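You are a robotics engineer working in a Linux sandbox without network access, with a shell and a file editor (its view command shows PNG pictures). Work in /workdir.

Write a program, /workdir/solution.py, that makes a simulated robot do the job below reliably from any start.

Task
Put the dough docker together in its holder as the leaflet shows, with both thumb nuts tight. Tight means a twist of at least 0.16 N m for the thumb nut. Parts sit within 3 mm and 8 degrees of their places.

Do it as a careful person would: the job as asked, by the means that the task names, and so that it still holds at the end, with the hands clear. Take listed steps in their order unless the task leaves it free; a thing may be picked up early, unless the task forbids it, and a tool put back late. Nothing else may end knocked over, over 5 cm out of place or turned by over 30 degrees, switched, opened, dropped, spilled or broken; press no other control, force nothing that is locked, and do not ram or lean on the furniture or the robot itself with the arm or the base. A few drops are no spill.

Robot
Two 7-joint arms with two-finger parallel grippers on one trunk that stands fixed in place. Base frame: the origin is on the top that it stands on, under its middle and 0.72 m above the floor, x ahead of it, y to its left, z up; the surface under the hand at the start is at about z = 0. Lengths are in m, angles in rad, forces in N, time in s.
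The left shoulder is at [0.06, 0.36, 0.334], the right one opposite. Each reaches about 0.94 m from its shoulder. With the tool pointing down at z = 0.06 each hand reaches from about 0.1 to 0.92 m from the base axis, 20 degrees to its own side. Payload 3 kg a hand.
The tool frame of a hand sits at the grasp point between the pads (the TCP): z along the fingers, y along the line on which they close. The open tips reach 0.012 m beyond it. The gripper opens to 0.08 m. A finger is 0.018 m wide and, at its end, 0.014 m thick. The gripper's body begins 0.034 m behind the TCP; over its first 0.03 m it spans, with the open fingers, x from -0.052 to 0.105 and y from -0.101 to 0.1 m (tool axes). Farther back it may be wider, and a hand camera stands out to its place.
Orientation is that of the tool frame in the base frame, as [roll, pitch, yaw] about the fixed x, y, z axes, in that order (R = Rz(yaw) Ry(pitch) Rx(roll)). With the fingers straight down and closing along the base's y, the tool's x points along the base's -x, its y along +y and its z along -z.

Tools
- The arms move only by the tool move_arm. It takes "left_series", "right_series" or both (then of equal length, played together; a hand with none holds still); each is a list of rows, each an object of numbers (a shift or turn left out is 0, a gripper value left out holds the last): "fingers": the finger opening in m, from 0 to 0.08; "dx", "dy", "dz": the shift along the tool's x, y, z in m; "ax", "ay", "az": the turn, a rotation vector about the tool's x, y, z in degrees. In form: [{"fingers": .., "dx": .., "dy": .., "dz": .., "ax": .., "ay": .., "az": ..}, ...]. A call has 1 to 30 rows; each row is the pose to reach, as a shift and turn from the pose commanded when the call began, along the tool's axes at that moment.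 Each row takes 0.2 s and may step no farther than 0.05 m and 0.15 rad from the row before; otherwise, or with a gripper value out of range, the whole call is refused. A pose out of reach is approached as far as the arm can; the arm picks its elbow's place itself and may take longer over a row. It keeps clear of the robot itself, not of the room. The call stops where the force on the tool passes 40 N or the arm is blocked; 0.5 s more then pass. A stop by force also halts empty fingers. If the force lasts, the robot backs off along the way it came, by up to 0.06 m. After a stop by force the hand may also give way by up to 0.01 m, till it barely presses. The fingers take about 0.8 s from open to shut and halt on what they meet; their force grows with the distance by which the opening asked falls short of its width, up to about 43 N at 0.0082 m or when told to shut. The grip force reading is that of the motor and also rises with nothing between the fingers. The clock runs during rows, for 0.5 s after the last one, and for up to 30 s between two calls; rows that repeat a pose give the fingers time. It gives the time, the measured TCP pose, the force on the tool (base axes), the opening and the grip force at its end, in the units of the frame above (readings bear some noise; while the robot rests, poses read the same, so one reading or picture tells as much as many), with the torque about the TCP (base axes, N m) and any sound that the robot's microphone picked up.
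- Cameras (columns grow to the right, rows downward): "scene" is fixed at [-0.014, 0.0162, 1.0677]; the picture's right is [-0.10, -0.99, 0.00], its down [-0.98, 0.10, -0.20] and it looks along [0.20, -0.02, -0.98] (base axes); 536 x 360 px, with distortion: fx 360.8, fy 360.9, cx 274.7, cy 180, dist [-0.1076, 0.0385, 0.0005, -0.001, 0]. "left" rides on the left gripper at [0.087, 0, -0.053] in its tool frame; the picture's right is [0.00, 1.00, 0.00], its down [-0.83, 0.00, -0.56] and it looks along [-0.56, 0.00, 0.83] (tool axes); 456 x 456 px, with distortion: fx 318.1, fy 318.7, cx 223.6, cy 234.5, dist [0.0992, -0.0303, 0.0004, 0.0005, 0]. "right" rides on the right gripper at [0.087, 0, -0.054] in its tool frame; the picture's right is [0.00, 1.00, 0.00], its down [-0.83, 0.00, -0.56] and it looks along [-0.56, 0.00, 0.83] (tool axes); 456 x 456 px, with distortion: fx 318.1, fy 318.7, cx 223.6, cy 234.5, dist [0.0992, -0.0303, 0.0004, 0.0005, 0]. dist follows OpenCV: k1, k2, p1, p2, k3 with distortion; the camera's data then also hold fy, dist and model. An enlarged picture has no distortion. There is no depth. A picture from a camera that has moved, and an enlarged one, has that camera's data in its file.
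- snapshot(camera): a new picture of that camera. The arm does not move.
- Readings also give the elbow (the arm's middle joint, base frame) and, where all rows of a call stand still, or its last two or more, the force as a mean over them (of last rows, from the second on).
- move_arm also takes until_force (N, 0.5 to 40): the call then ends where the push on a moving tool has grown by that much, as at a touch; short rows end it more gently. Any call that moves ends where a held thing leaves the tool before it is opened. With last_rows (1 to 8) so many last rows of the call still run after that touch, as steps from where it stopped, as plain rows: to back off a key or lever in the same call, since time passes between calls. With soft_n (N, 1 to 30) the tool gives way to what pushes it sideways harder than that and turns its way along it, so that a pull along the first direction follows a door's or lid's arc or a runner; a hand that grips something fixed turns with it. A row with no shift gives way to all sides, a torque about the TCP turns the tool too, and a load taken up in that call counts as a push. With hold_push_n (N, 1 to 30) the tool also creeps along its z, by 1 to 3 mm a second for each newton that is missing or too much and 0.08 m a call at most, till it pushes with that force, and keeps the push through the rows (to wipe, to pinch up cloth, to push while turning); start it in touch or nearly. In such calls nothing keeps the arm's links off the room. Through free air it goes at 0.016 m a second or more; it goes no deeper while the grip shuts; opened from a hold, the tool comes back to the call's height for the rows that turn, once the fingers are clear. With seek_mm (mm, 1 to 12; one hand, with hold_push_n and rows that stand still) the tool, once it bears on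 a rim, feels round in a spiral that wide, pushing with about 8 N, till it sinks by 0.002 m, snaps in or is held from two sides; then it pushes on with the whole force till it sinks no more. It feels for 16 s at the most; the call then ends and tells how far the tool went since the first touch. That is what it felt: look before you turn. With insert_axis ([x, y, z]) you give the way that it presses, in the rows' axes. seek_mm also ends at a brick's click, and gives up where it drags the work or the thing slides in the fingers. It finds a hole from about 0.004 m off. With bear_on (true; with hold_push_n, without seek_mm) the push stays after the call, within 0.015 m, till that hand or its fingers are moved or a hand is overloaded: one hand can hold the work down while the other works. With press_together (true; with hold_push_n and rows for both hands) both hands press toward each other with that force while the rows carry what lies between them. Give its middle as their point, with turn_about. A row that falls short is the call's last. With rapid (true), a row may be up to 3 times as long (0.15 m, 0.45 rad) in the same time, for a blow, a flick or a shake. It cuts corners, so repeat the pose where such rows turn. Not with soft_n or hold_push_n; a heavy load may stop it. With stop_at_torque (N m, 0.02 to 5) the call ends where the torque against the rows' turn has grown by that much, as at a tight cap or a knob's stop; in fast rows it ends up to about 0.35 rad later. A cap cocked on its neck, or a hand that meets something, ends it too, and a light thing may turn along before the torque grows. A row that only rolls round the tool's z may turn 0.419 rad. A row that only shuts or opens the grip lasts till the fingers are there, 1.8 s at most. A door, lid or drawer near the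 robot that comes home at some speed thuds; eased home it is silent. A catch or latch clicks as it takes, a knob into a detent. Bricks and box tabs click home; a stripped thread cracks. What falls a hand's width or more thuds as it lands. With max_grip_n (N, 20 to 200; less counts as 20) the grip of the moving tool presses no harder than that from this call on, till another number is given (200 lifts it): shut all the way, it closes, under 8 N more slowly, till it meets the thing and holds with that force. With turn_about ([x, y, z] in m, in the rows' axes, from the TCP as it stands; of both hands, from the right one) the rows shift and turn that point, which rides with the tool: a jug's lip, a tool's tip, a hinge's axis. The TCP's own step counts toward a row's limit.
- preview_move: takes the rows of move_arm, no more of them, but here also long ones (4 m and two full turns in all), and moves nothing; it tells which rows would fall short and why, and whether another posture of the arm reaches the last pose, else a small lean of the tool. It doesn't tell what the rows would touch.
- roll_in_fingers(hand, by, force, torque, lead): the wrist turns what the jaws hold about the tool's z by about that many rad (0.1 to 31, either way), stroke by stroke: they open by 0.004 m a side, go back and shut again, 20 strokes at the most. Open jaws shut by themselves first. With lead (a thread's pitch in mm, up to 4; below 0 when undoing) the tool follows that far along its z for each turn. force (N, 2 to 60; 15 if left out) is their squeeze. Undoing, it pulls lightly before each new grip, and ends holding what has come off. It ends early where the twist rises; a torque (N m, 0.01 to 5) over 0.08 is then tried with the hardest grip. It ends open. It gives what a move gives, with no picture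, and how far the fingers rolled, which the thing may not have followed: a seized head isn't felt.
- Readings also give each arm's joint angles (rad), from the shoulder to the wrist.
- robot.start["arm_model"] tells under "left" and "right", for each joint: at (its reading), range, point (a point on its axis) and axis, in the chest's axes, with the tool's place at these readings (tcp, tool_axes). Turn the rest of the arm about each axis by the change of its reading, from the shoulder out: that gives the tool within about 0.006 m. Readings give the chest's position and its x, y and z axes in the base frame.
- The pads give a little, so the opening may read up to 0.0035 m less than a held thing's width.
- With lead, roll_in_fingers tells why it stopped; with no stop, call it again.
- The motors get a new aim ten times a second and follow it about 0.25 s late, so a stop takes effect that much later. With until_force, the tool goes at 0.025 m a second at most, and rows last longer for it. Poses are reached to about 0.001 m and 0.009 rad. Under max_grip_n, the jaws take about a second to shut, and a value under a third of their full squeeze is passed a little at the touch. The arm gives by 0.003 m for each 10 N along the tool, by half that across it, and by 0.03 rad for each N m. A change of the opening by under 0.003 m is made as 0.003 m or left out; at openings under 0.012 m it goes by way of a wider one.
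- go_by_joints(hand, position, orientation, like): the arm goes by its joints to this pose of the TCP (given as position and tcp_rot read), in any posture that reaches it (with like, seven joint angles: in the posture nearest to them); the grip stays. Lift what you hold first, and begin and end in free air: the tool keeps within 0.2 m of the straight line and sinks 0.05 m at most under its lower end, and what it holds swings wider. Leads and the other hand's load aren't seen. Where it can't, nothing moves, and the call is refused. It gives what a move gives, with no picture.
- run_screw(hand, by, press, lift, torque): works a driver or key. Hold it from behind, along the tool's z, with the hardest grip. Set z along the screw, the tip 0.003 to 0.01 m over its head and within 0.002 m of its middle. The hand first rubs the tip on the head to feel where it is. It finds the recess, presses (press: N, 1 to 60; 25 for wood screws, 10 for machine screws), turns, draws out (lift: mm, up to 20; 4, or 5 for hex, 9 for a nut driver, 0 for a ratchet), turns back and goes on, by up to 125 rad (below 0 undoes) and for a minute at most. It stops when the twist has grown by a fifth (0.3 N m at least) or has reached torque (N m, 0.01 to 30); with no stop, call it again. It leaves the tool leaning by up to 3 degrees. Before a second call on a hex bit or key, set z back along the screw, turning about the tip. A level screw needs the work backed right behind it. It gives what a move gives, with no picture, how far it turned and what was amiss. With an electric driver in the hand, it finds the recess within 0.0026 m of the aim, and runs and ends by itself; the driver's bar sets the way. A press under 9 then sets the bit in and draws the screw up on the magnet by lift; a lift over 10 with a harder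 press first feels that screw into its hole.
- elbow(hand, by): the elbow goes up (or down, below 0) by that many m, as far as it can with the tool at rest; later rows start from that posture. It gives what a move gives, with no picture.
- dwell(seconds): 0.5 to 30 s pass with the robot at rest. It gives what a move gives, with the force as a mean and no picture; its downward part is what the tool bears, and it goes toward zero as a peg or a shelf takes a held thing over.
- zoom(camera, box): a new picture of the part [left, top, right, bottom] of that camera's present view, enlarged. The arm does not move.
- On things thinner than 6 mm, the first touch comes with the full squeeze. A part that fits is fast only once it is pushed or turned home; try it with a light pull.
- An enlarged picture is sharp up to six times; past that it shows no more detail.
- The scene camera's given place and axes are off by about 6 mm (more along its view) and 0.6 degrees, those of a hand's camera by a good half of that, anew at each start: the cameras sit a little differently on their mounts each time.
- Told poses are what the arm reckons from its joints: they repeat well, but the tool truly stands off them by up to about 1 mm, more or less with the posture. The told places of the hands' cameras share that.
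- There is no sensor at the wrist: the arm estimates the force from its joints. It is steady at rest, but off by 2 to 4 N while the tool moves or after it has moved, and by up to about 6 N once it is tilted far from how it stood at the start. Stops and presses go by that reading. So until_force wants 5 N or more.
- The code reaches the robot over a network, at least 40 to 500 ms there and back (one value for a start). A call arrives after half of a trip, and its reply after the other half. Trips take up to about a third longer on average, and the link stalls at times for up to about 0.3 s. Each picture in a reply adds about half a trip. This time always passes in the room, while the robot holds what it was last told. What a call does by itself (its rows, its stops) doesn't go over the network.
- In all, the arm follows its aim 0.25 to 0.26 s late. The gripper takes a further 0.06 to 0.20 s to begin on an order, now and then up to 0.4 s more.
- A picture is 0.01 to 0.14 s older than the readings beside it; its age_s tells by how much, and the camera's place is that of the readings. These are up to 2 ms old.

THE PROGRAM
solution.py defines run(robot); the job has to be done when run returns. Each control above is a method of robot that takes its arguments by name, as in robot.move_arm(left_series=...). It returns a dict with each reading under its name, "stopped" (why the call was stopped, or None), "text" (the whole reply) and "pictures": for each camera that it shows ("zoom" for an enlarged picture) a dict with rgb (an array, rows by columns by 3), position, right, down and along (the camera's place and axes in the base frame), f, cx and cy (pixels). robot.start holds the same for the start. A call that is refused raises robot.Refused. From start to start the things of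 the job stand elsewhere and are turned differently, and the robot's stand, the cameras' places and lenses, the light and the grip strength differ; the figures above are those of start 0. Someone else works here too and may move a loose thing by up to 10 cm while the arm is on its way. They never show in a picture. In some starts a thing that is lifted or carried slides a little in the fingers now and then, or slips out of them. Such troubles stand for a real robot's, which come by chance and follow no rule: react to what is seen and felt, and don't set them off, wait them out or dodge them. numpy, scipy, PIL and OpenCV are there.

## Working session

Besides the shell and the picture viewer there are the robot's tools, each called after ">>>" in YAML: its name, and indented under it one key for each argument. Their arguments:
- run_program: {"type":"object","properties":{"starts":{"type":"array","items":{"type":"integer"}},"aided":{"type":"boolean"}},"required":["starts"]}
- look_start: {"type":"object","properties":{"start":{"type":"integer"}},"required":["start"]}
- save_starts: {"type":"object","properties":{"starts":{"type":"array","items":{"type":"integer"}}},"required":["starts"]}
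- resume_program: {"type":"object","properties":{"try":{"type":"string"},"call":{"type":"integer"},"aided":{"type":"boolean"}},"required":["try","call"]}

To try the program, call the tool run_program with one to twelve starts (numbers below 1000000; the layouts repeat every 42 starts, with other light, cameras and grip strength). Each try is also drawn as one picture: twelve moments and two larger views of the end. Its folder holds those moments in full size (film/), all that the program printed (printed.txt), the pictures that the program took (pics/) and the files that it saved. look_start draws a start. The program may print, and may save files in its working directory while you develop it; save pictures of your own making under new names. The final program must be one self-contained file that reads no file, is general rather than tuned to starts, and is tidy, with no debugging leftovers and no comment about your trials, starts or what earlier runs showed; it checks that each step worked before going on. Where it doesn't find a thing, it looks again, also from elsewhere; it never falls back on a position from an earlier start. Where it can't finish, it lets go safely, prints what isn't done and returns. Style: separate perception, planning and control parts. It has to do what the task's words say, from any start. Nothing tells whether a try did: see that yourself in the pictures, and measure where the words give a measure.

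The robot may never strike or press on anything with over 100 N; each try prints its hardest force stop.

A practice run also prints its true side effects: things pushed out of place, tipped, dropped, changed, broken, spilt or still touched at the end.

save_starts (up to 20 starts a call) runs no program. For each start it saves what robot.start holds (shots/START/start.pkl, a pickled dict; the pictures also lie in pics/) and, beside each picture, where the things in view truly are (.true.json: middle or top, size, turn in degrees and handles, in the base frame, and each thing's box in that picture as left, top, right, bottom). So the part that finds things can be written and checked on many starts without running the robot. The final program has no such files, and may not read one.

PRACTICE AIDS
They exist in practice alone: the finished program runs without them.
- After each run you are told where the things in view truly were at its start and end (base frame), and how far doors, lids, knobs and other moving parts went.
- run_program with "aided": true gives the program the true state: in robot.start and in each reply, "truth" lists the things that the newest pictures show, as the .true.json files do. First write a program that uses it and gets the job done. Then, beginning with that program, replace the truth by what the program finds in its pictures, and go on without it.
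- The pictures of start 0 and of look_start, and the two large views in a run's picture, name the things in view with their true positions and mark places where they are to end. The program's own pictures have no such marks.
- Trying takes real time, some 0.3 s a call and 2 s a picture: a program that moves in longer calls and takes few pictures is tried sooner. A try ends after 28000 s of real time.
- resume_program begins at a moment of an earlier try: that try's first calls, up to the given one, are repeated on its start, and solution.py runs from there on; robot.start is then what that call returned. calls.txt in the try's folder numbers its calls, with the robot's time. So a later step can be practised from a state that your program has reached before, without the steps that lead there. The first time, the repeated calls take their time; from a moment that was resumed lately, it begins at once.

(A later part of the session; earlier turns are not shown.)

>>> run_program:
  starts: [20,2,4,5,8,38,39,40,9]
  aided: true

```text
start 20: the program ran to its end; ended at 1492 s after 833 calls; force stops 0; side effects: none; picture: runs/032_start20/film.png
truly, at the start (base frame, m): brass collar middle [0.342, -0.248, 0.005], turned -15.0 degrees; pin wheel middle [0.147, -0.008, 0.005], turned -100.0 degrees; red spacer middle [0.014, -0.189, 0.005], turned -93.0 degrees; pin wheel middle [0.217, 0.185, 0.005], turned 4.0 degrees; red spacer middle [0.426, -0.231, 0.005], turned 40.0 degrees; pin wheel middle [0.249, 0.06, 0.005], turned 101.0 degrees; red spacer middle [0.266, -0.207, 0.005], turned -86.0 degrees; pin wheel middle [0.118, 0.094, 0.005], turned 31.0 degrees; red spacer middle [0.234, -0.352, 0.005], turned -148.0 degrees; pin wheel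 middle [0.416, 0.039, 0.005], turned -66.0 degrees; red spacer middle [0.28, -0.348, 0.005], turned -123.0 degrees; pin wheel middle [0.342, 0.135, 0.005], turned -92.0 degrees; brass collar middle [0.161, -0.216, 0.005], turned -63.0 degrees; side plate middle [0.339, -0.173, 0.005], turned 90.0 degrees; thumb nut middle [0.221, -0.214, 0.008], turned -68.0 degrees; thumb nut middle [0.495, -0.04, 0.008], turned -64.0 degrees
truly, at the end (base frame, m): brass collar middle [0.23, -0.079, 0.135], turned -17.0 degrees; pin wheel middle [0.23, -0.079, 0.126], turned -77.0 degrees; side plate middle [0.255, -0.079, 0.148], turned 90.0 degrees; thumb nut middle [0.282, -0.08, 0.161], turned 41.0 degrees; thumb nut middle [0.23, -0.079, 0.161], turned 14.0 degrees
the wheel slipped out of the right hand
nut tight with 0.23 N m
nut tight with 0.27 N m

start 2: the program ran to its end; ended at 1272 s after 836 calls; force stops 0; side effects: none; picture: runs/032_start2/film.png
truly, at the start (base frame, m): brass collar middle [0.284, -0.269, 0.005], turned -45.0 degrees; pin wheel middle [0.249, 0.173, 0.005], turned 86.0 degrees; red spacer middle [0.182, -0.22, 0.005], turned 32.0 degrees; pin wheel middle [0.526, 0.188, 0.005], turned 18.0 degrees; red spacer middle [0.175, 0.166, 0.005], turned 54.0 degrees; pin wheel middle [0.392, 0.195, 0.005], turned -64.0 degrees; red spacer middle [0.373, -0.222, 0.005], turned -111.0 degrees; pin wheel middle [0.185, -0.057, 0.005], turned 116.0 degrees; red spacer middle [0.245, 0.301, 0.005], turned 62.0 degrees; pin wheel middle [0.451, 0.326, 0.005], turned -78.0 degrees; red spacer middle [0.329, -0.2, 0.005], turned -62.0 degrees; pin wheel middle [0.107, 0.117, 0.005], turned 7.0 degrees; brass collar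 middle [0.486, 0.009, 0.005], turned 74.0 degrees; side plate middle [0.446, -0.099, 0.005], turned -77.0 degrees; thumb nut middle [0.359, -0.039, 0.008], turned -41.0 degrees; thumb nut middle [0.343, -0.097, 0.008], turned 34.0 degrees
truly, at the end (base frame, m): pin wheel middle [0.28, 0.071, 0.032], turned -3.0 degrees; pin wheel middle [0.28, 0.071, 0.089], turned 13.0 degrees; pin wheel middle [0.281, 0.07, 0.051], turned -19.0 degrees; pin wheel middle [0.28, 0.07, 0.126], turned 73.0 degrees; pin wheel middle [0.281, 0.071, 0.108], turned 148.0 degrees; pin wheel middle [0.281, 0.071, 0.07], turned -29.0 degrees; brass collar middle [0.28, 0.07, 0.135], turned 66.0 degrees; side plate middle [0.306, 0.071, 0.148], turned -90.0 degrees; thumb nut middle [0.332, 0.07, 0.161], turned -144.0 degrees; thumb nut middle [0.28, 0.071, 0.161], turned 9.0 degrees; docker frame middle [0.374, 0.07, 0.086], turned -91.0 degrees; chilli jar middle [0.255, 0.42, 0.043], turned -92.0 degrees; garlic jar middle [0.34, 0.42, 0.043], turned -88.0 degrees; oil cruet middle [0.425, 0.42, 0.063], turned -85.0 degrees
nut tight with 0.29 N m
nut tight with 0.23 N m

start 4: the program ran to its end; ended at 833 s after 412 calls; force stops 0; side effects: none; picture: runs/032_start4/film.png
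truly, at the start (base frame, m): pin wheel middle [0.454, 0.053, 0.005], turned 57.0 degrees; red spacer middle [0.21, -0.141, 0.005], turned 55.0 degrees; pin wheel middle [0.166, 0.001, 0.005], turned 164.0 degrees; pin wheel middle [0.498, 0.188, 0.005], turned -28.0 degrees; pin wheel middle [0.315, 0.105, 0.005], turned 62.0 degrees; red spacer middle [0.255, -0.263, 0.005], turned -29.0 degrees; pin wheel middle [0.354, 0.247, 0.005], turned -3.0 degrees; red spacer middle [0.26, -0.192, 0.005], turned -114.0 degrees; pin wheel middle [0.429, -0.133, 0.005], turned -87.0 degrees; brass collar middle [0.525, 0.096, 0.005], turned 101.0 degrees; side plate middle [0.438, -0.212, 0.005], turned -78.0 degrees; thumb nut middle [0.183, 0.149, 0.008], turned 150.0 degrees; thumb nut middle [0.323, -0.105, 0.008], turned 12.0 degrees; docker leaflet middle [0.612, -0.245, 0.12], turned -93.0 degrees; oil cruet middle [0.425, 0.32, 0.063], turned -85.0 degrees; docker frame middle [0.374, -0.03, 0.086], turned -90.0 degrees
truly, at the end (base frame, m): pin wheel middle [0.279, -0.029, 0.089], turned 135.0 degrees; pin wheel middle [0.279, -0.029, 0.032], turned -61.0 degrees; red spacer middle [0.135, -0.28, 0.005], turned 7.0 degrees; pin wheel middle [0.498, 0.188, 0.005], turned -28.0 degrees; red spacer middle [0.28, -0.029, 0.098], turned -66.0 degrees; pin wheel middle [0.28, -0.03, 0.051], turned 135.0 degrees; red spacer middle [0.279, -0.03, 0.079], turned 73.0 degrees; pin wheel middle [0.279, -0.029, 0.108], turned -90.0 degrees; red spacer middle [0.279, -0.03, 0.061], turned -114.0 degrees; pin wheel middle [0.279, -0.03, 0.07], turned 150.0 degrees; brass collar middle [0.525, 0.096, 0.005], turned 101.0 degrees; side plate middle [0.438, -0.212, 0.005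], turned -78.0 degrees; thumb nut middle [0.183, 0.149, 0.008], turned 150.0 degrees; thumb nut middle [0.323, -0.105, 0.008], turned 12.0 degrees; docker frame middle [0.373, -0.03, 0.086], turned -90.0 degrees; docker leaflet middle [0.612, -0.245, 0.12], turned -93.0 degrees
truly, parts that move: left window handle turns from 0 (shut) to 90 (open) degrees: 0 at the start, 0 to 0 on the way, 0 at the end
Not done, because no spacer could be picked up. Still to do: spacer, wheel, collar, plate, nut, nut.

start 5: the program ran to its end; ended at 1267 s after 782 calls; force stops 0; side effects: none; picture: runs/032_start5/film.png
truly, at the start (base frame, m): brass collar middle [0.398, -0.113, 0.005], turned -164.0 degrees; pin wheel middle [0.204, 0.264, 0.005], turned -15.0 degrees; red spacer middle [0.265, -0.013, 0.005], turned -160.0 degrees; pin wheel middle [0.173, 0.007, 0.005], turned 93.0 degrees; red spacer middle [0.403, -0.169, 0.005], turned -151.0 degrees; pin wheel middle [0.351, 0.182, 0.005], turned 115.0 degrees; red spacer middle [0.189, 0.124, 0.005], turned 88.0 degrees; pin wheel middle [0.258, 0.163, 0.005], turned -15.0 degrees; red spacer middle [0.165, -0.12, 0.005], turned 10.0 degrees; pin wheel middle [0.569, 0.103, 0.005], turned -170.0 degrees; red spacer middle [0.302, -0.159, 0.005], turned -162.0 degrees; pin wheel middle [0.446, 0.215, 0.005], turned -169.0 degrees; brass collar middle [0.52, 0.187, 0.005], turned 76.0 degrees; side plate middle [0.35, -0.238, 0.005], turned -95.0 degrees; thumb nut middle [0.347, -0.095, 0.008], turned -139.0 degrees; thumb nut middle [0.254, -0.085, 0.008], turned -67.0 degrees
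truly, at the end (base frame, m): pin wheel middle [0.279, 0.071, 0.089], turned -166.0 degrees; pin wheel middle [0.28, 0.07, 0.07], turned 151.0 degrees; pin wheel middle [0.28, 0.071, 0.051], turned 105.0 degrees; pin wheel middle [0.279, 0.071, 0.126], turned -77.0 degrees; pin wheel middle [0.279, 0.071, 0.108], turned 148.0 degrees; brass collar middle [0.279, 0.071, 0.135], turned 65.0 degrees; side plate middle [0.305, 0.07, 0.148], turned -90.0 degrees; thumb nut middle [0.279, 0.07, 0.161], turned -169.0 degrees; thumb nut middle [0.331, 0.07, 0.161], turned -93.0 degrees; docker frame middle [0.373, 0.07, 0.086], turned -90.0 degrees; chilli jar middle [0.255, 0.42, 0.043], turned -92.0 degrees; garlic jar middle [0.34, 0.42, 0.043], turned -88.0 degrees; oil cruet middle [0.425, 0.42, 0.063], turned -85.0 degrees
the wheel slipped out of the right hand
the wheel slipped out of the right hand
nut tight with 0.26 N m
nut tight with 0.23 N m

start 8: the program ran to its end; ended at 711 s after 421 calls; force stops 0; side effects: none; picture: runs/032_start8/film.png
truly, at the start (base frame, m): brass collar middle [0.447, -0.13, 0.005], turned 61.0 degrees; pin wheel middle [0.188, -0.183, 0.005], turned -169.0 degrees; red spacer middle [0.135, 0.041, 0.005], turned -53.0 degrees; pin wheel middle [0.162, 0.232, 0.005], turned -115.0 degrees; red spacer middle [0.182, 0.017, 0.005], turned -74.0 degrees; pin wheel middle [0.56, 0.013, 0.005], turned -113.0 degrees; red spacer middle [0.217, 0.093, 0.005], turned 9.0 degrees; pin wheel middle [0.139, -0.09, 0.005], turned -29.0 degrees; red spacer middle [0.166, 0.132, 0.005], turned 62.0 degrees; pin wheel middle [0.449, 0.09, 0.005], turned 78.0 degrees; red spacer middle [0.306, -0.297, 0.005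], turned 171.0 degrees; pin wheel middle [0.433, 0.22, 0.005], turned 21.0 degrees; brass collar middle [0.328, 0.052, 0.005], turned 160.0 degrees; side plate middle [0.411, -0.261, 0.005], turned -40.0 degrees; thumb nut middle [0.352, -0.18, 0.008], turned 168.0 degrees; thumb nut middle [0.275, -0.215, 0.008], turned 40.0 degrees
truly, at the end (base frame, m): brass collar middle [0.447, -0.131, 0.005], turned 59.0 degrees; pin wheel middle [0.444, -0.099, 0.008], turned 22.0 degrees; pin wheel middle [0.281, -0.029, 0.089], turned -106.0 degrees; pin wheel middle [0.28, -0.03, 0.07], turned -1.0 degrees; pin wheel middle [0.28, -0.029, 0.032], turned -32.0 degrees; pin wheel middle [0.281, -0.03, 0.051], turned 135.0 degrees; red spacer middle [0.28, -0.029, 0.117], turned 169.0 degrees; pin wheel middle [0.28, -0.029, 0.108], turned -90.0 degrees; side plate middle [0.411, -0.261, 0.005], turned -40.0 degrees; thumb nut middle [0.352, -0.18, 0.008], turned 168.0 degrees; thumb nut middle [0.275, -0.215, 0.008], turned 40.0 degrees; docker frame middle [0.374, -0.03, 0.086], turned -91.0 degrees; docker leaflet middle [0.588, -0.285, 0.12], turned -91.0 degrees; oil cruet middle [0.425, 0.32, 0.063], turned -85.0 degrees
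the wheel slipped out of the left hand
the wheel slipped out of the right hand
Not done, because no wheel could be picked up. Still to do: wheel, collar, plate, nut, nut.

start 38: the program ran to its end; ended at 1157 s after 701 calls; force stops 0; side effects: none; picture: runs/032_start38/film.png
truly, at the start (base frame, m): brass collar middle [0.326, -0.157, 0.005], turned 41.0 degrees; pin wheel middle [0.495, 0.052, 0.005], turned 148.0 degrees; red spacer middle [0.189, -0.005, 0.005], turned 2.0 degrees; pin wheel middle [0.191, 0.213, 0.005], turned 116.0 degrees; red spacer middle [0.19, -0.097, 0.005], turned 84.0 degrees; pin wheel middle [0.473, -0.11, 0.005], turned -101.0 degrees; red spacer middle [0.352, -0.289, 0.005], turned 6.0 degrees; pin wheel middle [0.396, 0.108, 0.005], turned 2.0 degrees; red spacer middle [0.385, -0.215, 0.005], turned 21.0 degrees; pin wheel middle [0.609, 0.109, 0.005], turned -130.0 degrees; red spacer middle [0.296, -0.385, 0.005], turned -50.0 degrees; pin wheel middle [0.191, 0.112, 0.005], turned -124.0 degrees; brass collar middle [0.142, -0.041, 0.005], turned -54.0 degrees; side plate middle [0.423, -0.309, 0.005], turned 178.0 degrees; thumb nut middle [0.311, -0.092, 0.008], turned -49.0 degrees; thumb nut middle [0.223, -0.228, 0.008], turned -42.0 degrees
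truly, at the end (base frame, m): pin wheel middle [0.279, -0.029, 0.089], turned -105.0 degrees; pin wheel middle [0.28, -0.029, 0.108], turned 30.0 degrees; pin wheel middle [0.28, -0.029, 0.07], turned 152.0 degrees; pin wheel middle [0.28, -0.029, 0.051], turned 43.0 degrees; red spacer middle [0.279, -0.029, 0.079], turned 29.0 degrees; pin wheel middle [0.28, -0.029, 0.126], turned -135.0 degrees; pin wheel middle [0.279, -0.029, 0.032], turned -150.0 degrees; brass collar middle [0.28, -0.029, 0.135], turned -84.0 degrees; side plate middle [0.306, -0.029, 0.148], turned -91.0 degrees; thumb nut middle [0.28, -0.029, 0.161], turned 76.0 degrees; thumb nut middle [0.332, -0.03, 0.161], turned -70.0 degrees; docker frame middle [0.373, -0.03, 0.086], turned -90.0 degrees; chilli jar middle [0.255, 0.32, 0.043], turned -92.0 degrees; garlic jar middle [0.34, 0.32, 0.043], turned -88.0 degrees; oil cruet middle [0.425, 0.32, 0.063], turned -85.0 degrees
nut tight with 0.28 N m
nut tight with 0.25 N m

start 39: the program ran to its end; ended at 1099 s after 704 calls; force stops 0; side effects: none; picture: runs/032_start39/film.png
truly, at the start (base frame, m): brass collar middle [0.254, -0.121, 0.005], turned 61.0 degrees; pin wheel middle [0.145, 0.13, 0.005], turned -15.0 degrees; red spacer middle [0.41, -0.223, 0.005], turned -80.0 degrees; pin wheel middle [0.244, 0.144, 0.005], turned -31.0 degrees; red spacer middle [0.32, -0.145, 0.005], turned -87.0 degrees; pin wheel middle [0.158, 0.005, 0.005], turned 149.0 degrees; red spacer middle [0.158, -0.195, 0.005], turned -129.0 degrees; pin wheel middle [0.504, 0.089, 0.005], turned -65.0 degrees; red spacer middle [0.293, -0.291, 0.005], turned -166.0 degrees; pin wheel middle [0.406, 0.099, 0.005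], turned -171.0 degrees; red spacer middle [0.58, -0.007, 0.005], turned -94.0 degrees; pin wheel middle [0.332, 0.205, 0.005], turned 2.0 degrees; brass collar middle [0.195, -0.109, 0.005], turned 30.0 degrees; side plate middle [0.361, -0.31, 0.005], turned 142.0 degrees; thumb nut middle [0.429, -0.308, 0.008], turned 132.0 degrees; thumb nut middle [0.44, -0.151, 0.008], turned -94.0 degrees
truly, at the end (base frame, m): pin wheel middle [0.281, -0.029, 0.089], turned -16.0 degrees; red spacer middle [0.281, -0.029, 0.079], turned -67.0 degrees; pin wheel middle [0.28, -0.029, 0.051], turned -46.0 degrees; pin wheel middle [0.281, -0.029, 0.032], turned 119.0 degrees; pin wheel middle [0.28, -0.029, 0.126], turned 14.0 degrees; red spacer middle [0.281, -0.03, 0.098], turned -166.0 degrees; pin wheel middle [0.281, -0.029, 0.07], turned -91.0 degrees; red spacer middle [0.28, -0.029, 0.117], turned 40.0 degrees; pin wheel middle [0.28, -0.029, 0.108], turned -59.0 degrees; brass collar middle [0.28, -0.029, 0.135], turned 30.0 degrees; side plate middle [0.306, -0.029, 0.148], turned -91.0 degrees; thumb nut middle [0.281, -0.029, 0.161], turned 104.0 degrees; thumb nut middle [0.333, -0.03, 0.161], turned -132.0 degrees; docker frame middle [0.374, -0.03, 0.086], turned -90.0 degrees; chilli jar middle [0.255, 0.32, 0.043], turned -92.0 degrees; garlic jar middle [0.34, 0.32, 0.043], turned -88.0 degrees
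nut tight with 0.27 N m
nut tight with 0.23 N m

start 40: the program ran to its end; ended at 1071 s after 751 calls; force stops 0; side effects: none; picture: runs/032_start40/film.png
truly, at the start (base frame, m): brass collar middle [0.441, 0.013, 0.005], turned 130.0 degrees; pin wheel middle [0.242, 0.177, 0.005], turned -1.0 degrees; red spacer middle [0.457, 0.15, 0.005], turned -133.0 degrees; red spacer middle [0.169, 0.095, 0.005], turned -94.0 degrees; pin wheel middle [0.339, 0.202, 0.005], turned 101.0 degrees; red spacer middle [0.345, -0.234, 0.005], turned -32.0 degrees; pin wheel middle [0.289, 0.292, 0.005], turned -31.0 degrees; red spacer middle [0.308, -0.055, 0.005], turned -100.0 degrees; pin wheel middle [0.558, 0.179, 0.005], turned 150.0 degrees; red spacer middle [0.353, -0.175, 0.005], turned -135.0 degrees; pin wheel middle [0.592, 0.292, 0.005], turned 132.0 degrees; brass collar middle [0.466, -0.044, 0.005], turned 99.0 degrees; side plate middle [0.409, -0.101, 0.005], turned -7.0 degrees; thumb nut middle [0.266, -0.2, 0.008], turned -163.0 degrees; thumb nut middle [0.178, -0.13, 0.008], turned 54.0 degrees; docker leaflet middle [0.627, -0.151, 0.12], turned -90.0 degrees
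truly, at the end (base frame, m): brass collar middle [0.281, 0.07, 0.135], turned 156.0 degrees; pin wheel middle [0.281, 0.07, 0.032], turned -90.0 degrees; red spacer middle [0.281, 0.07, 0.098], turned -122.0 degrees; pin wheel middle [0.281, 0.07, 0.07], turned 119.0 degrees; pin wheel middle [0.281, 0.069, 0.051], turned 45.0 degrees; pin wheel middle [0.281, 0.07, 0.089], turned -136.0 degrees; pin wheel middle [0.281, 0.07, 0.108], turned 180.0 degrees; pin wheel middle [0.281, 0.07, 0.126], turned 135.0 degrees; side plate middle [0.307, 0.07, 0.148], turned -90.0 degrees; thumb nut middle [0.281, 0.07, 0.161], turned 166.0 degrees; thumb nut middle [0.333, 0.07, 0.161], turned 25.0 degrees; docker frame middle [0.374, 0.07, 0.086], turned -90.0 degrees; garlic jar middle [0.34, 0.42, 0.043], turned -88.0 degrees; oil cruet middle [0.425, 0.42, 0.063], turned -85.0 degrees; docker leaflet middle [0.627, -0.151, 0.12], turned -90.0 degrees
nut tight with 0.24 N m
nut tight with 0.24 N m

start 9: the program ran to its end; ended at 1379 s after 836 calls; force stops 0; side effects: none; picture: runs/032_start9/film.png
truly, at the start (base frame, m): brass collar middle [0.298, -0.256, 0.005], turned -74.0 degrees; pin wheel middle [0.496, 0.233, 0.005], turned -67.0 degrees; red spacer middle [0.245, -0.135, 0.005], turned -34.0 degrees; pin wheel middle [0.104, 0.207, 0.005], turned -79.0 degrees; red spacer middle [0.388, -0.251, 0.005], turned 80.0 degrees; pin wheel middle [0.119, 0.106, 0.005], turned -87.0 degrees; red spacer middle [0.085, -0.127, 0.005], turned 178.0 degrees; pin wheel middle [0.335, 0.24, 0.005], turned -35.0 degrees; red spacer middle [0.251, -0.212, 0.005], turned -132.0 degrees; pin wheel middle [0.24, 0.116, 0.005], turned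 -78.0 degrees; red spacer middle [0.331, -0.051, 0.005], turned -145.0 degrees; pin wheel middle [0.461, 0.129, 0.005], turned -172.0 degrees; brass collar middle [0.286, -0.087, 0.005], turned -81.0 degrees; side plate middle [0.399, -0.117, 0.005], turned 153.0 degrees; thumb nut middle [0.211, -0.06, 0.008], turned -57.0 degrees; thumb nut middle [0.155, -0.076, 0.008], turned -99.0 degrees
truly, at the end (base frame, m): brass collar middle [0.229, 0.021, 0.135], turned -65.0 degrees; pin wheel middle [0.229, 0.021, 0.126], turned -74.0 degrees; pin wheel middle [0.229, 0.021, 0.07], turned -149.0 degrees; pin wheel middle [0.23, 0.02, 0.051], turned -104.0 degrees; pin wheel middle [0.229, 0.021, 0.089], turned -103.0 degrees; pin wheel middle [0.229, 0.02, 0.032], turned 149.0 degrees; pin wheel middle [0.229, 0.021, 0.108], turned -89.0 degrees; side plate middle [0.255, 0.021, 0.148], turned -91.0 degrees; thumb nut middle [0.229, 0.021, 0.161], turned 48.0 degrees; docker frame middle [0.323, 0.02, 0.086], turned -90.0 degrees; garlic jar middle [0.29, 0.37, 0.043], turned -88.0 degrees; docker leaflet middle [0.569, -0.173, 0.12], turned -91.0 degrees; oil cruet middle [0.375, 0.37, 0.063], turned -85.0 degrees
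nut tight with 0.28 N m
nut tight with 0.28 N m
```

```bash
cd /workdir; ls; wc -l src/*.py; ls runs | tail -20
```

```text
build.py
cal.py
cal2.py
cal3.py
col.py
dev.py
devtail.py
ed.py
explib.py
f.sh
frames.pkl
hook_d.py
hook_exp.py
hook_f.py
hook_look.py
hook_m.py
hook_phase.py
hook_prev.py
hook_pv.py
hook_pv2.py
hook_t.py
lg.py
mont.py
o1.txt
o2.txt
pics
runs
shots
solution.py
src
src_bak_0100
src_bak_0300
st1.py
st2.py
start0
stats.py
t1.py
t10.py
t11.py
t12.py
t13.py
t14.py
t15.py
t16.py
t17.py
t18.py
t2.py
t3.py
t4.py
t5.out
t5.py
t5a.txt
t5b.txt
t6.py
t7.py
t8.py
t9.py
tri.py
view
    94 src/a_common.py
   216 src/b_models.py
   216 src/c_vision.py
   279 src/d_survey.py
   540 src/e_plan.py
   186 src/f_control.py
   645 src/g_job.py
  2176 total
030_start41
030_start6
031_start16
031_start20
031_start28
031_start30
031_start31
031_start32
031_start33
031_start36
031_start37
032_start2
032_start20
032_start38
032_start39
032_start4
032_start40
032_start5
032_start8
032_start9
```

```bash
cd /workdir; cat src/a_common.py; cat src/e_plan.py | head -330
```

```text
"""Puts the dough docker together in its holder and tightens its two thumb nuts.

The file has four parts: perception (what the hand cameras show), planning (which hand goes
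where, clear of what), control (the calls to the robot) and the job itself.
Lengths are in metres and angles in radians unless a name or a comment says otherwise.
"""
from copy import copy
from dataclasses import dataclass, replace
from functools import cached_property

import cv2
import numpy as np
from scipy.optimize import least_squares
from scipy.spatial import cKDTree
from scipy.spatial.transform import Rotation

MM = 1e-3
DEG = np.pi / 180
UP = np.array([0.0, 0.0, 1.0])
SIDES = ("left", "right")


def turn(vector):
    """The rotation matrix of a rotation vector."""
    return cv2.Rodrigues(np.asarray(vector, float))[0]


def turn_vector(matrix):
    return Rotation.from_matrix(matrix).as_rotvec()


def wrap(angle, period=2 * np.pi):
    return (angle + period / 2) % period - period / 2


def apart(one, other):
    """The level distance between two points."""
    return float(np.linalg.norm((one - other)[:2]))


class Pose:
    """A rigid placement: `pose @ pose` chains two, `pose @ points` places points."""

    def __init__(self, t=(0.0, 0.0, 0.0), R=None):
        self.t = np.array(t, float)
        self.R = np.eye(3) if R is None else np.array(R, float)

    def __matmul__(self, other):
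        if isinstance(other, Pose):
            return Pose(self @ other.t, self.R @ other.R)
        return np.asarray(other, float) @ self.R.T + self.t

    def inverse(self):
        return Pose(-self.R.T @ self.t, self.R.T)

    def shifted(self, shift):
        return Pose(self.t + shift, self.R)

    def at_height(self, z):
        return Pose([self.t[0], self.t[1], z], self.R)

    def turned(self, vector, about=None):
        """Turned by a rotation vector of the outer frame, about a point (or its own origin)."""
        about = self.t if about is None else about
        rotation = turn(vector)
        return Pose(about + rotation @ (self.t - about), rotation @ self.R)

    @property
    def yaw(self):
        return float(np.arctan2(self.R[1, 0], self.R[0, 0]))

    @property
    def lean(self):
        """The angle between its z axis and the vertical."""
        return float(np.arccos(np.clip(self.R[2, 2], -1, 1)))


def upright(position, yaw=0.0):
    return Pose(position, turn(yaw * UP))


def pointing_down(yaw, tilt=0.0):
    """Tool axes with the camera behind the fingers as seen along `yaw`; `tilt` raises the camera."""
    return turn(yaw * UP) @ np.diag([-1.0, 1.0, -1.0]) @ turn([0.0, tilt, 0.0])


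def heading(tool):
    """The yaw of a tool pose, as `pointing_down` counts it."""
    return float(np.arctan2(-tool.R[0, 1], tool.R[1, 1]))


def tilt_of(tool):
    """The tilt of a tool pose, as `pointing_down` counts it."""
    return float(np.arctan2(tool.R[2, 0], -tool.R[2, 2]))


# ======================================================================================
# Planning: the arms, the room they have, and the choice of a grasp
# ======================================================================================

class ArmModel:
    """The kinematics of one arm, for many postures at once. The robot gives its own links a berth."""
    BERTH = 0.022
    EASY = np.array([0.0, 0.2, 0.0, 2.2, 0.0, 0.8, -0.6])
    ELBOW_SWING, ELBOW_RESERVE = 0.9, 0.07

    def __init__(self, start, side):
        model = start["arm_model"][side]
        chest = Pose(start["chest position"], np.transpose(start["chest axes"]))
        self.rest, self.limits = np.array(model["at"]), np.array(model["range"]).T
        self.limits[:, 2] = -self.ELBOW_SWING, self.ELBOW_SWING
        self.limits[1, 3] -= self.ELBOW_RESERVE
        self.points = chest @ model["point"]
        self.axes = np.array([axis / np.linalg.norm(axis) for axis in np.array(model["axis"]) @ chest.R.T])
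        self.tool = chest @ Pose(model["tcp"], Rotation.from_matrix(np.transpose(model["tool_axes"])).as_matrix())

    def forward(self, angles):
        """The tool's positions and axes, and each joint's point and axis."""
        R, t = np.tile(np.eye(3), (len(angles), 1, 1)), np.zeros((len(angles), 3))
        points, axes = [], []
        for point, axis, change in zip(self.points, self.axes, (angles - self.rest).T):
            points.append(R @ point + t)
            axes.append(R @ axis)
            R = R @ Rotation.from_rotvec(np.outer(change, axis)).as_matrix()
            t = points[-1] - R @ point
        return R @ self.tool.t + t, R @ self.tool.R, np.stack(points, 1), np.stack(axes, 1)

    def facing(self, poses):
        """Easy postures that face the poses and have the wrist rolled for them."""
        angles = np.tile(self.EASY, (len(poses), 1))
        ahead = np.array([pose.t for pose in poses]) - self.points[0]
        angles[:, 0] = np.arctan2(ahead[:, 1], ahead[:, 0]) * self.axes[0, 2]
        _, R, _, axes = self.forward(angles)
        roll = np.array([heading(pose) - heading(Pose(R=now)) for pose, now in zip(poses, R)]) * np.sign(axes[:, 6, 2])
        middle = self.limits[:, 6].mean()
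        angles[:, 6] = np.clip(middle + wrap(angles[:, 6] + roll - middle), *self.limits[:, 6])
        return angles

    def solve(self, poses, seeds=None):
        """Joint angles for the poses, and how far they stay from their stops (below 0: out of reach)."""
        seeds = self.facing(poses) if seeds is None else np.broadcast_to(seeds, (len(poses), 7))
        goal_t, goal_R = np.array([pose.t for pose in poses]), np.array([pose.R for pose in poses])
        angles = seeds.copy()
        for count in range(50):
            t, R, points, axes = self.forward(angles)
            error = np.c_[goal_t - t, 0.3 * turn_vector(goal_R @ R.transpose(0, 2, 1))]
            jacobian = np.concatenate([np.cross(axes, t[:, None] - points), 0.3 * axes], axis=2).transpose(0, 2, 1)
            inverse = np.linalg.solve(jacobian @ jacobian.transpose(0, 2, 1) + 1e-4 * np.eye(6), jacobian).transpose(0, 2, 1)
            wish = 0.5 * (np.clip(angles, self.limits[0] + 0.4, self.limits[1] - 0.4) - angles) + 0.04 * (seeds - angles)
            wish *= count < 42
            step = wish + np.einsum("nij,nj->ni", inverse, error - np.einsum("nij,nj->ni", jacobian, wish))
            angles = np.clip(angles + step / np.maximum(1, np.abs(step).max(axis=1, keepdims=True) / 0.3), *self.limits)
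        margin = np.minimum(angles - self.limits[0], self.limits[1] - angles).min(axis=1)
        return angles, np.where(np.linalg.norm(error, axis=1) < MM, margin, -1.0)

    def forearm(self, angles):
        """Balls (centres, radii) that cover the arm from the elbow to the wrist."""
        _, R, points, axes = self.forward(angles)
        elbow, wrist, side = points[:, 3], points[:, 4], points[:, 4] - 0.075 * axes[:, 5]
        knuckle = points[:, 6] - 0.107 * R[:, :, 2]
        centres = [elbow, 0.7 * elbow + 0.3 * wrist, 0.45 * elbow + 0.55 * wrist, 0.25 * elbow + 0.75 * side,
                   side, wrist, (wrist + knuckle) / 2, knuckle]
        return np.stack(centres, 1), np.array([0.11, 0.08, 0.07, 0.055, 0.056, 0.056, 0.056, 0.056])

    def whole(self, angles):
        """Balls that cover the arm in one posture from its shoulder to its hand."""
        t, _, points, axes = (found[0] for found in self.forward(angles[None]))
        centres, radii = self.forearm(angles[None])
        shoulder = [points[1] + s * out * axes[1] - drop * UP for s in (-1, 1) for out, drop in ((0.07, 0), (0.035, 0.08))]
        upper = [points[1] + share * (points[3] - points[1]) for share in (0.3, 0.6)]
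        radii = np.r_[radii, [0.06] * 4, 0.08, 0.08, 0.12] + self.BERTH
        return np.vstack([centres[0], shoulder, upper, (t + points[6]) / 2]), radii


def lattice(xs, ys, zs, step=0.011):
    """Points on the level layers `zs` of a box."""
    spans = (np.linspace(low, high, int(np.ceil((high - low) / step)) + 1) for low, high in (xs, ys))
    return np.stack(np.meshgrid(*spans, zs), axis=-1).reshape(-1, 3)


FINGER_TIP = 0.012
HAND_BODY = np.vstack([lattice((-0.022, 0.022), (-0.101, 0.101), (-0.034, -0.08)),
                       lattice((-0.03, 0.03), (-0.095, 0.095), (-0.115,), 0.02),
                       lattice((-0.052, -0.03), (-0.016, 0.016), (-0.042, -0.08)),
                       lattice((0.075, 0.098), (-0.013, 0.013), (-0.047,)),
                       lattice((0.03, 0.111), (-0.013, 0.013), (-0.067,), 0.014),
                       circle(45, -105)[0][::3] * MM, circle(45, -150)[0][::3] * MM])


def finger_points(opening, width):
    """Points on all that the fingers sweep as they close from this opening to this width."""
    one = np.vstack([lattice((-0.009, 0.009), (width / 2, opening / 2 + 0.014), (FINGER_TIP, 0.002), 0.007),
                     lattice((-0.011, 0.011), (width / 2, opening / 2 + 0.026), (-0.014,), 0.013)])
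    return np.vstack([one, one * (1, -1, 1)])


@dataclass
class Block:
    """An upright box with rounded corners. `leeway` is how far the robot can steer its forearm round it by itself."""
    pose: Pose
    half: tuple
    radius: float
    top: float
    bottom: float = -1.0
    leeway: float = 0.0

    def distance(self, points):
        local = np.abs((points[..., :2] - self.pose.t[:2]) @ turn(self.pose.yaw * UP)[:2, :2])
        beside = np.linalg.norm(np.maximum(local - self.half, 0), axis=-1) - self.radius
        above = np.maximum(points[..., 2] - self.top, self.bottom - points[..., 2])
        return np.hypot(np.maximum(beside, 0), np.maximum(above, 0)) + np.minimum(np.maximum(beside, above), 0)


def block_of(part):
    shape, top = part.shape, part.middle[2] + half_rise(part.shape, part.pose)
    return Block(upright(part.middle, part.pose.yaw), (shape.half * MM, 0.0), shape.reach * MM, top)


def holder_blocks(frame, stack_top):
    """The holder with its rails and handle rest, and the frame with what is on its axle."""
    def block(back, front, half, radius, top):
        return Block(frame @ Pose([(back + front) / 2, 0, 0]), ((front - back) / 2, half), radius, top)

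    tip, span = frame.t[2], STUD_SPAN * MM
    return [block(*HOLDER[0], HOLDER[1], 0, 0.011), block(HOLDER[0][0], 0.09, HOLDER[1], 0, 0.022),
            block(0.139, 0.164, 0.027, 0, 0.092), block(span, 0.19, 0, 0.016, 0.098),
            block(0, 0, 0, 0.005, tip), block(span, span, 0, 0.009, tip),
            block(0, 0, 0, Wheel.reach * MM, min(stack_top, tip - 0.029)),
            block(0, span, 0, 0.014, stack_top * (stack_top > tip - 0.015))]


WALL_AHEAD = 0.448


def wall_blocks(frame):
    """The wall behind the holder, and the window sill that juts out from it."""
    return [Block(frame @ Pose([WALL_AHEAD + 1, 0, 0]), (1, 2), 0, 2.0),
            Block(frame @ Pose([WALL_AHEAD, -0.5, 0]), (0.046, 0.636), 0, 0.194, 0.15)]


def robot_blocks(models):
    """The columns under the shoulders, as wide as the robot takes them, and the trunk's foot, neck, bracket and pole."""
    columns = [Block(Pose(model.points[0]), (0, 0), *size)
               for model in models for size in ((0.104, 0.15, 0.035), (0.082, 0.33))]
    trunk = [Block(Pose(), (0, 0), 0.051, 0.052), Block(Pose([-0.035, 0, 0]), (0.072, 0.03), 0, 0.09),
             Block(Pose(), (0.069, 0.022), 0.004, 0.11, 0.088), Block(Pose(), (0, 0), 0.034, 0.11),
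             Block(Pose([-0.05, 0, 0]), (0.05, 0), 0.022, 1.0)]
    return columns + [replace(block, leeway=0.03) for block in trunk]


def columns_under(points, known, step=6 * MM):
    """Fills the space under raised points, leaving out specks and the blocks that are known anyway."""
    points = points[np.min([block.distance(points) for block in known], axis=0) > 0.02]
    cells, counts = np.unique(np.round(points / step), axis=0, return_counts=True)
    tree = cKDTree(cells)
    cells = cells[np.array([counts[near].sum() for near in tree.query_ball_point(cells, 2.5)]) >= 45]
    filled = [cell - (0, 0, drop) for cell in cells for drop in range(int(cell[2]))]
    return np.unique(np.reshape(filled + [(0, 0, -1000)], (-1, 3)), axis=0) * step


class Room:
    """What the hands must keep clear of."""
    FAR = 0.06

    def __init__(self, blocks, columns, balls=((), ())):
        self.blocks, self.columns, self.balls = blocks, columns, balls

    def distance(self, points, lenient=False):
        flat = points.reshape(-1, 3)
        nearest = np.minimum(self.columns.query(flat, distance_upper_bound=2 * self.FAR)[0] - 3 * MM, 2 * self.FAR)
        middle = flat.mean(axis=0)
        reach = np.linalg.norm(flat - middle, axis=1).max() + 2 * self.FAR
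        for block in self.blocks:
            if block.distance(middle) < reach:
                nearest = np.minimum(nearest, block.distance(flat) + lenient * block.leeway)
        for centre, radius in zip(*self.balls):
            if np.linalg.norm(centre - middle) - radius < reach:
                nearest = np.minimum(nearest, np.linalg.norm(flat - centre, axis=1) - radius)
        return nearest.reshape(points.shape[:-1])

    def around(self, poses, points):
        """For each tool pose, the least room around points that ride with the tool."""
        return self.distance(np.array([pose @ points for pose in poses])).min(axis=1)

    def around_arm(self, model, angles, lenient=False):
        centres, radii = model.forearm(angles)
        return (self.distance(centres[:, 2:], lenient) - radii[2:]).min(axis=1)

    def around_swing(self, model, start, stop):
        """The least room around the forearm and the hand while the joints turn evenly between two postures."""
        postures = np.linspace(start, stop, 20)
        poses = [Pose(t, R) for t, R in zip(*model.forward(postures)[:2])]
        hand = np.vstack([HAND_BODY[::3], finger_points(WIDEST, 0.0)[::3]])
        return min(self.around_arm(model, postures).min(), self.around(poses, hand).min())


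TRAVEL_HEIGHT, BEND_HEIGHT = 0.28, 0.07
WIDTHS = {"collar": 0.025, "spacer": 0.022, "wheel": 0.057, "plate": 0.028, "nut": 0.026}
WIDEST, SPARE_OPENING = 0.08, 0.012


@dataclass
class Reach:
    """A tool pose near the top, with the posture in which the arm comes to rest above it.

    The fingers come down with `opening` and close to `width` there.
    """
    side: str
    pose: Pose
    opening: float
    width: float
    angles: np.ndarray
    cost: float

    @property
    def closes(self):
        return self.width < self.opening

    def is_like(self, other):
        return (self.side == other.side and np.linalg.norm(self.pose.t - other.pose.t) < 0.015
                and np.linalg.norm(turn_vector(self.pose.R @ other.pose.R.T)) < 17 * DEG)


def backed_off(pose, height):
    """The pose drawn back to this height: along the fingers while it is below the bend, then straight up."""
    along = min(height, max(BEND_HEIGHT, pose.t[2]))
    return pose.shifted(pose.R[:, 2] * (along - pose.t[2]) / pose.R[2, 2]).at_height(height)


def shortfall(have, want):
    return np.maximum(0, 1 - have / want) ** 2


def rate_reaches(side, model, room, poses, opening, width):
    """The poses that the arm can come down to, and close its fingers at, with room to spare."""
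    if not poses:
        return []
    fingers = room.around(poses, finger_points(opening, width))
    body = np.full(len(poses), room.FAR)
    free = np.flatnonzero(fingers > 1 * MM)
    for rise in (0, 0.025, 0.06, 0.11, 0.18, 0.26):
        if len(free):
            raised = [backed_off(poses[i], poses[i].t[2] + rise) for i in free]
            points = np.vstack([HAND_BODY, finger_points(opening, opening)]) if rise > 0.05 else HAND_BODY
            body[free] = np.minimum(body[free], room.around(raised, points))
            free = free[body[free] > 3 * MM]
    if not len(free):
        return []
    poses = [poses[i] for i in free]
    angles, (margin, arm, steered) = None, np.ones((3, len(poses)))
    for share in (0, 0.4, 1):
        angles, spare = model.solve([backed_off(pose, pose.t[2] + share * (TRAVEL_HEIGHT - pose.t[2])) for pose in poses], angles)
        margin, arm = np.minimum(margin, spare), np.minimum(arm, room.around_arm(model, angles))
        steered = np.minimum(steered, room.around_arm(model, angles, lenient=True))
    stretch = np.array([apart(pose.t, model.points[0]) for pose in poses])
    costs = (shortfall(fingers[free], 0.008) + 2 * shortfall(body[free], 0.025) + 2 * shortfall(arm, 0.03)
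             + 1.5 * shortfall(margin, 0.35) + 2 * np.maximum(0, stretch - 0.55)
             + 0.06 * np.abs([heading(pose) for pose in poses]))
    return [Reach(side, pose, opening, width, posture, cost) for pose, posture, cost, ok
            in zip(poses, angles, costs, (margin > 0.04) & (steered > 0)) if ok and arc_is_clear(model, room, pose, posture)]


def arc_is_clear(model, room, pose, angles):
    arc = plan_arc(model, backed_off(pose, TRAVEL_HEIGHT), angles)[0]
    return len(arc) == 1 or room.around(arc, HAND_BODY).min() > 3 * MM


def can_hover(model, room, pose):
    """Whether the arm reaches a pose high over the top with room to spare."""
    angles, margin = model.solve([pose])
    return margin[0] > 0.05 and min(room.around([pose], HAND_BODY)[0], room.around_arm(model, angles)[0]) > 0.02


def tips_at(point, yaw, tilt, height, aside=0.0, ahead=0.0):
    """The tool pose whose fingertips have a point this far aside and ahead, and their lowest edge at this height."""
    R = pointing_down(yaw, tilt)
    return Pose(point - R @ (-ahead, aside, 0.008), R).at_height(height + FINGER_TIP * np.cos(tilt) + 0.009 * abs(np.sin(tilt)))


def is_upright(tool):
    """Whether a hand leans little enough to lower a part over the studs."""
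    return -5 * DEG < tilt_of(tool) < 20 * DEG and abs(tool.R[2, 1]) < 0.2


def follow(tool, part, before):
    """A tool pose that was planned for a part at the pose `before`, moved along with the part.

    A part on the top that seems to lie high shows that the hand is lower than it reckons.
    """
    spin = wrap(part.pose.yaw - before.yaw, part.shape.period) if part.shape.period and not part.astray else 0.0
    shift = part.middle - middle_of(part.shape, before)
    if not part.astray:
        shift[2] = np.clip(part.pose.t[2] - (part.shape.height + 0.3) * MM, 0, 2 * MM)
    elif part.middle[2] < 0.012:
        shift[2] = 0.0
    return tool.turned(spin * UP, before.t).shifted(shift)


def grasp_yaws(part, count=24):
    """A wheel is taken by two pins on each side, and the plate across its width."""
    if part.kind == "wheel":
        return part.pose.yaw + (np.arange(12) + 0.5) * Wheel.PITCH
    if part.kind == "plate":
        return part.pose.yaw + np.arange(2) * np.pi
    return np.arange(count) * 2 * np.pi / count


TILTS = np.arange(-30, 49, 3) * DEG
SOME_TILTS = np.array([-30, -18, -6, 6, 18, 33, 48]) * DEG


def righting(shape, held):
    """The tilt at which a hand holds a part as nearly upright as it can, and the lean that is left then."""
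    rises = np.array([pointing_down(0, tilt)[2] @ held.R[:, 2] for tilt in TILTS])
    rises = np.abs(rises) if shape.reversible else rises
    return TILTS[rises.argmax()], np.arccos(min(rises.max(), 1.0))


def hold_on(part, tool):
    """How much of what the fingers would touch lies on their pads: of a line across the rim, or between two pins."""
    line = np.linspace(-1, 1, 9) * MM
    if part.kind == "wheel":
        touch = part.middle + np.outer(7 * line, np.cross(part.pose.R[:, 2], tool.R[:, 1]))
    else:
```

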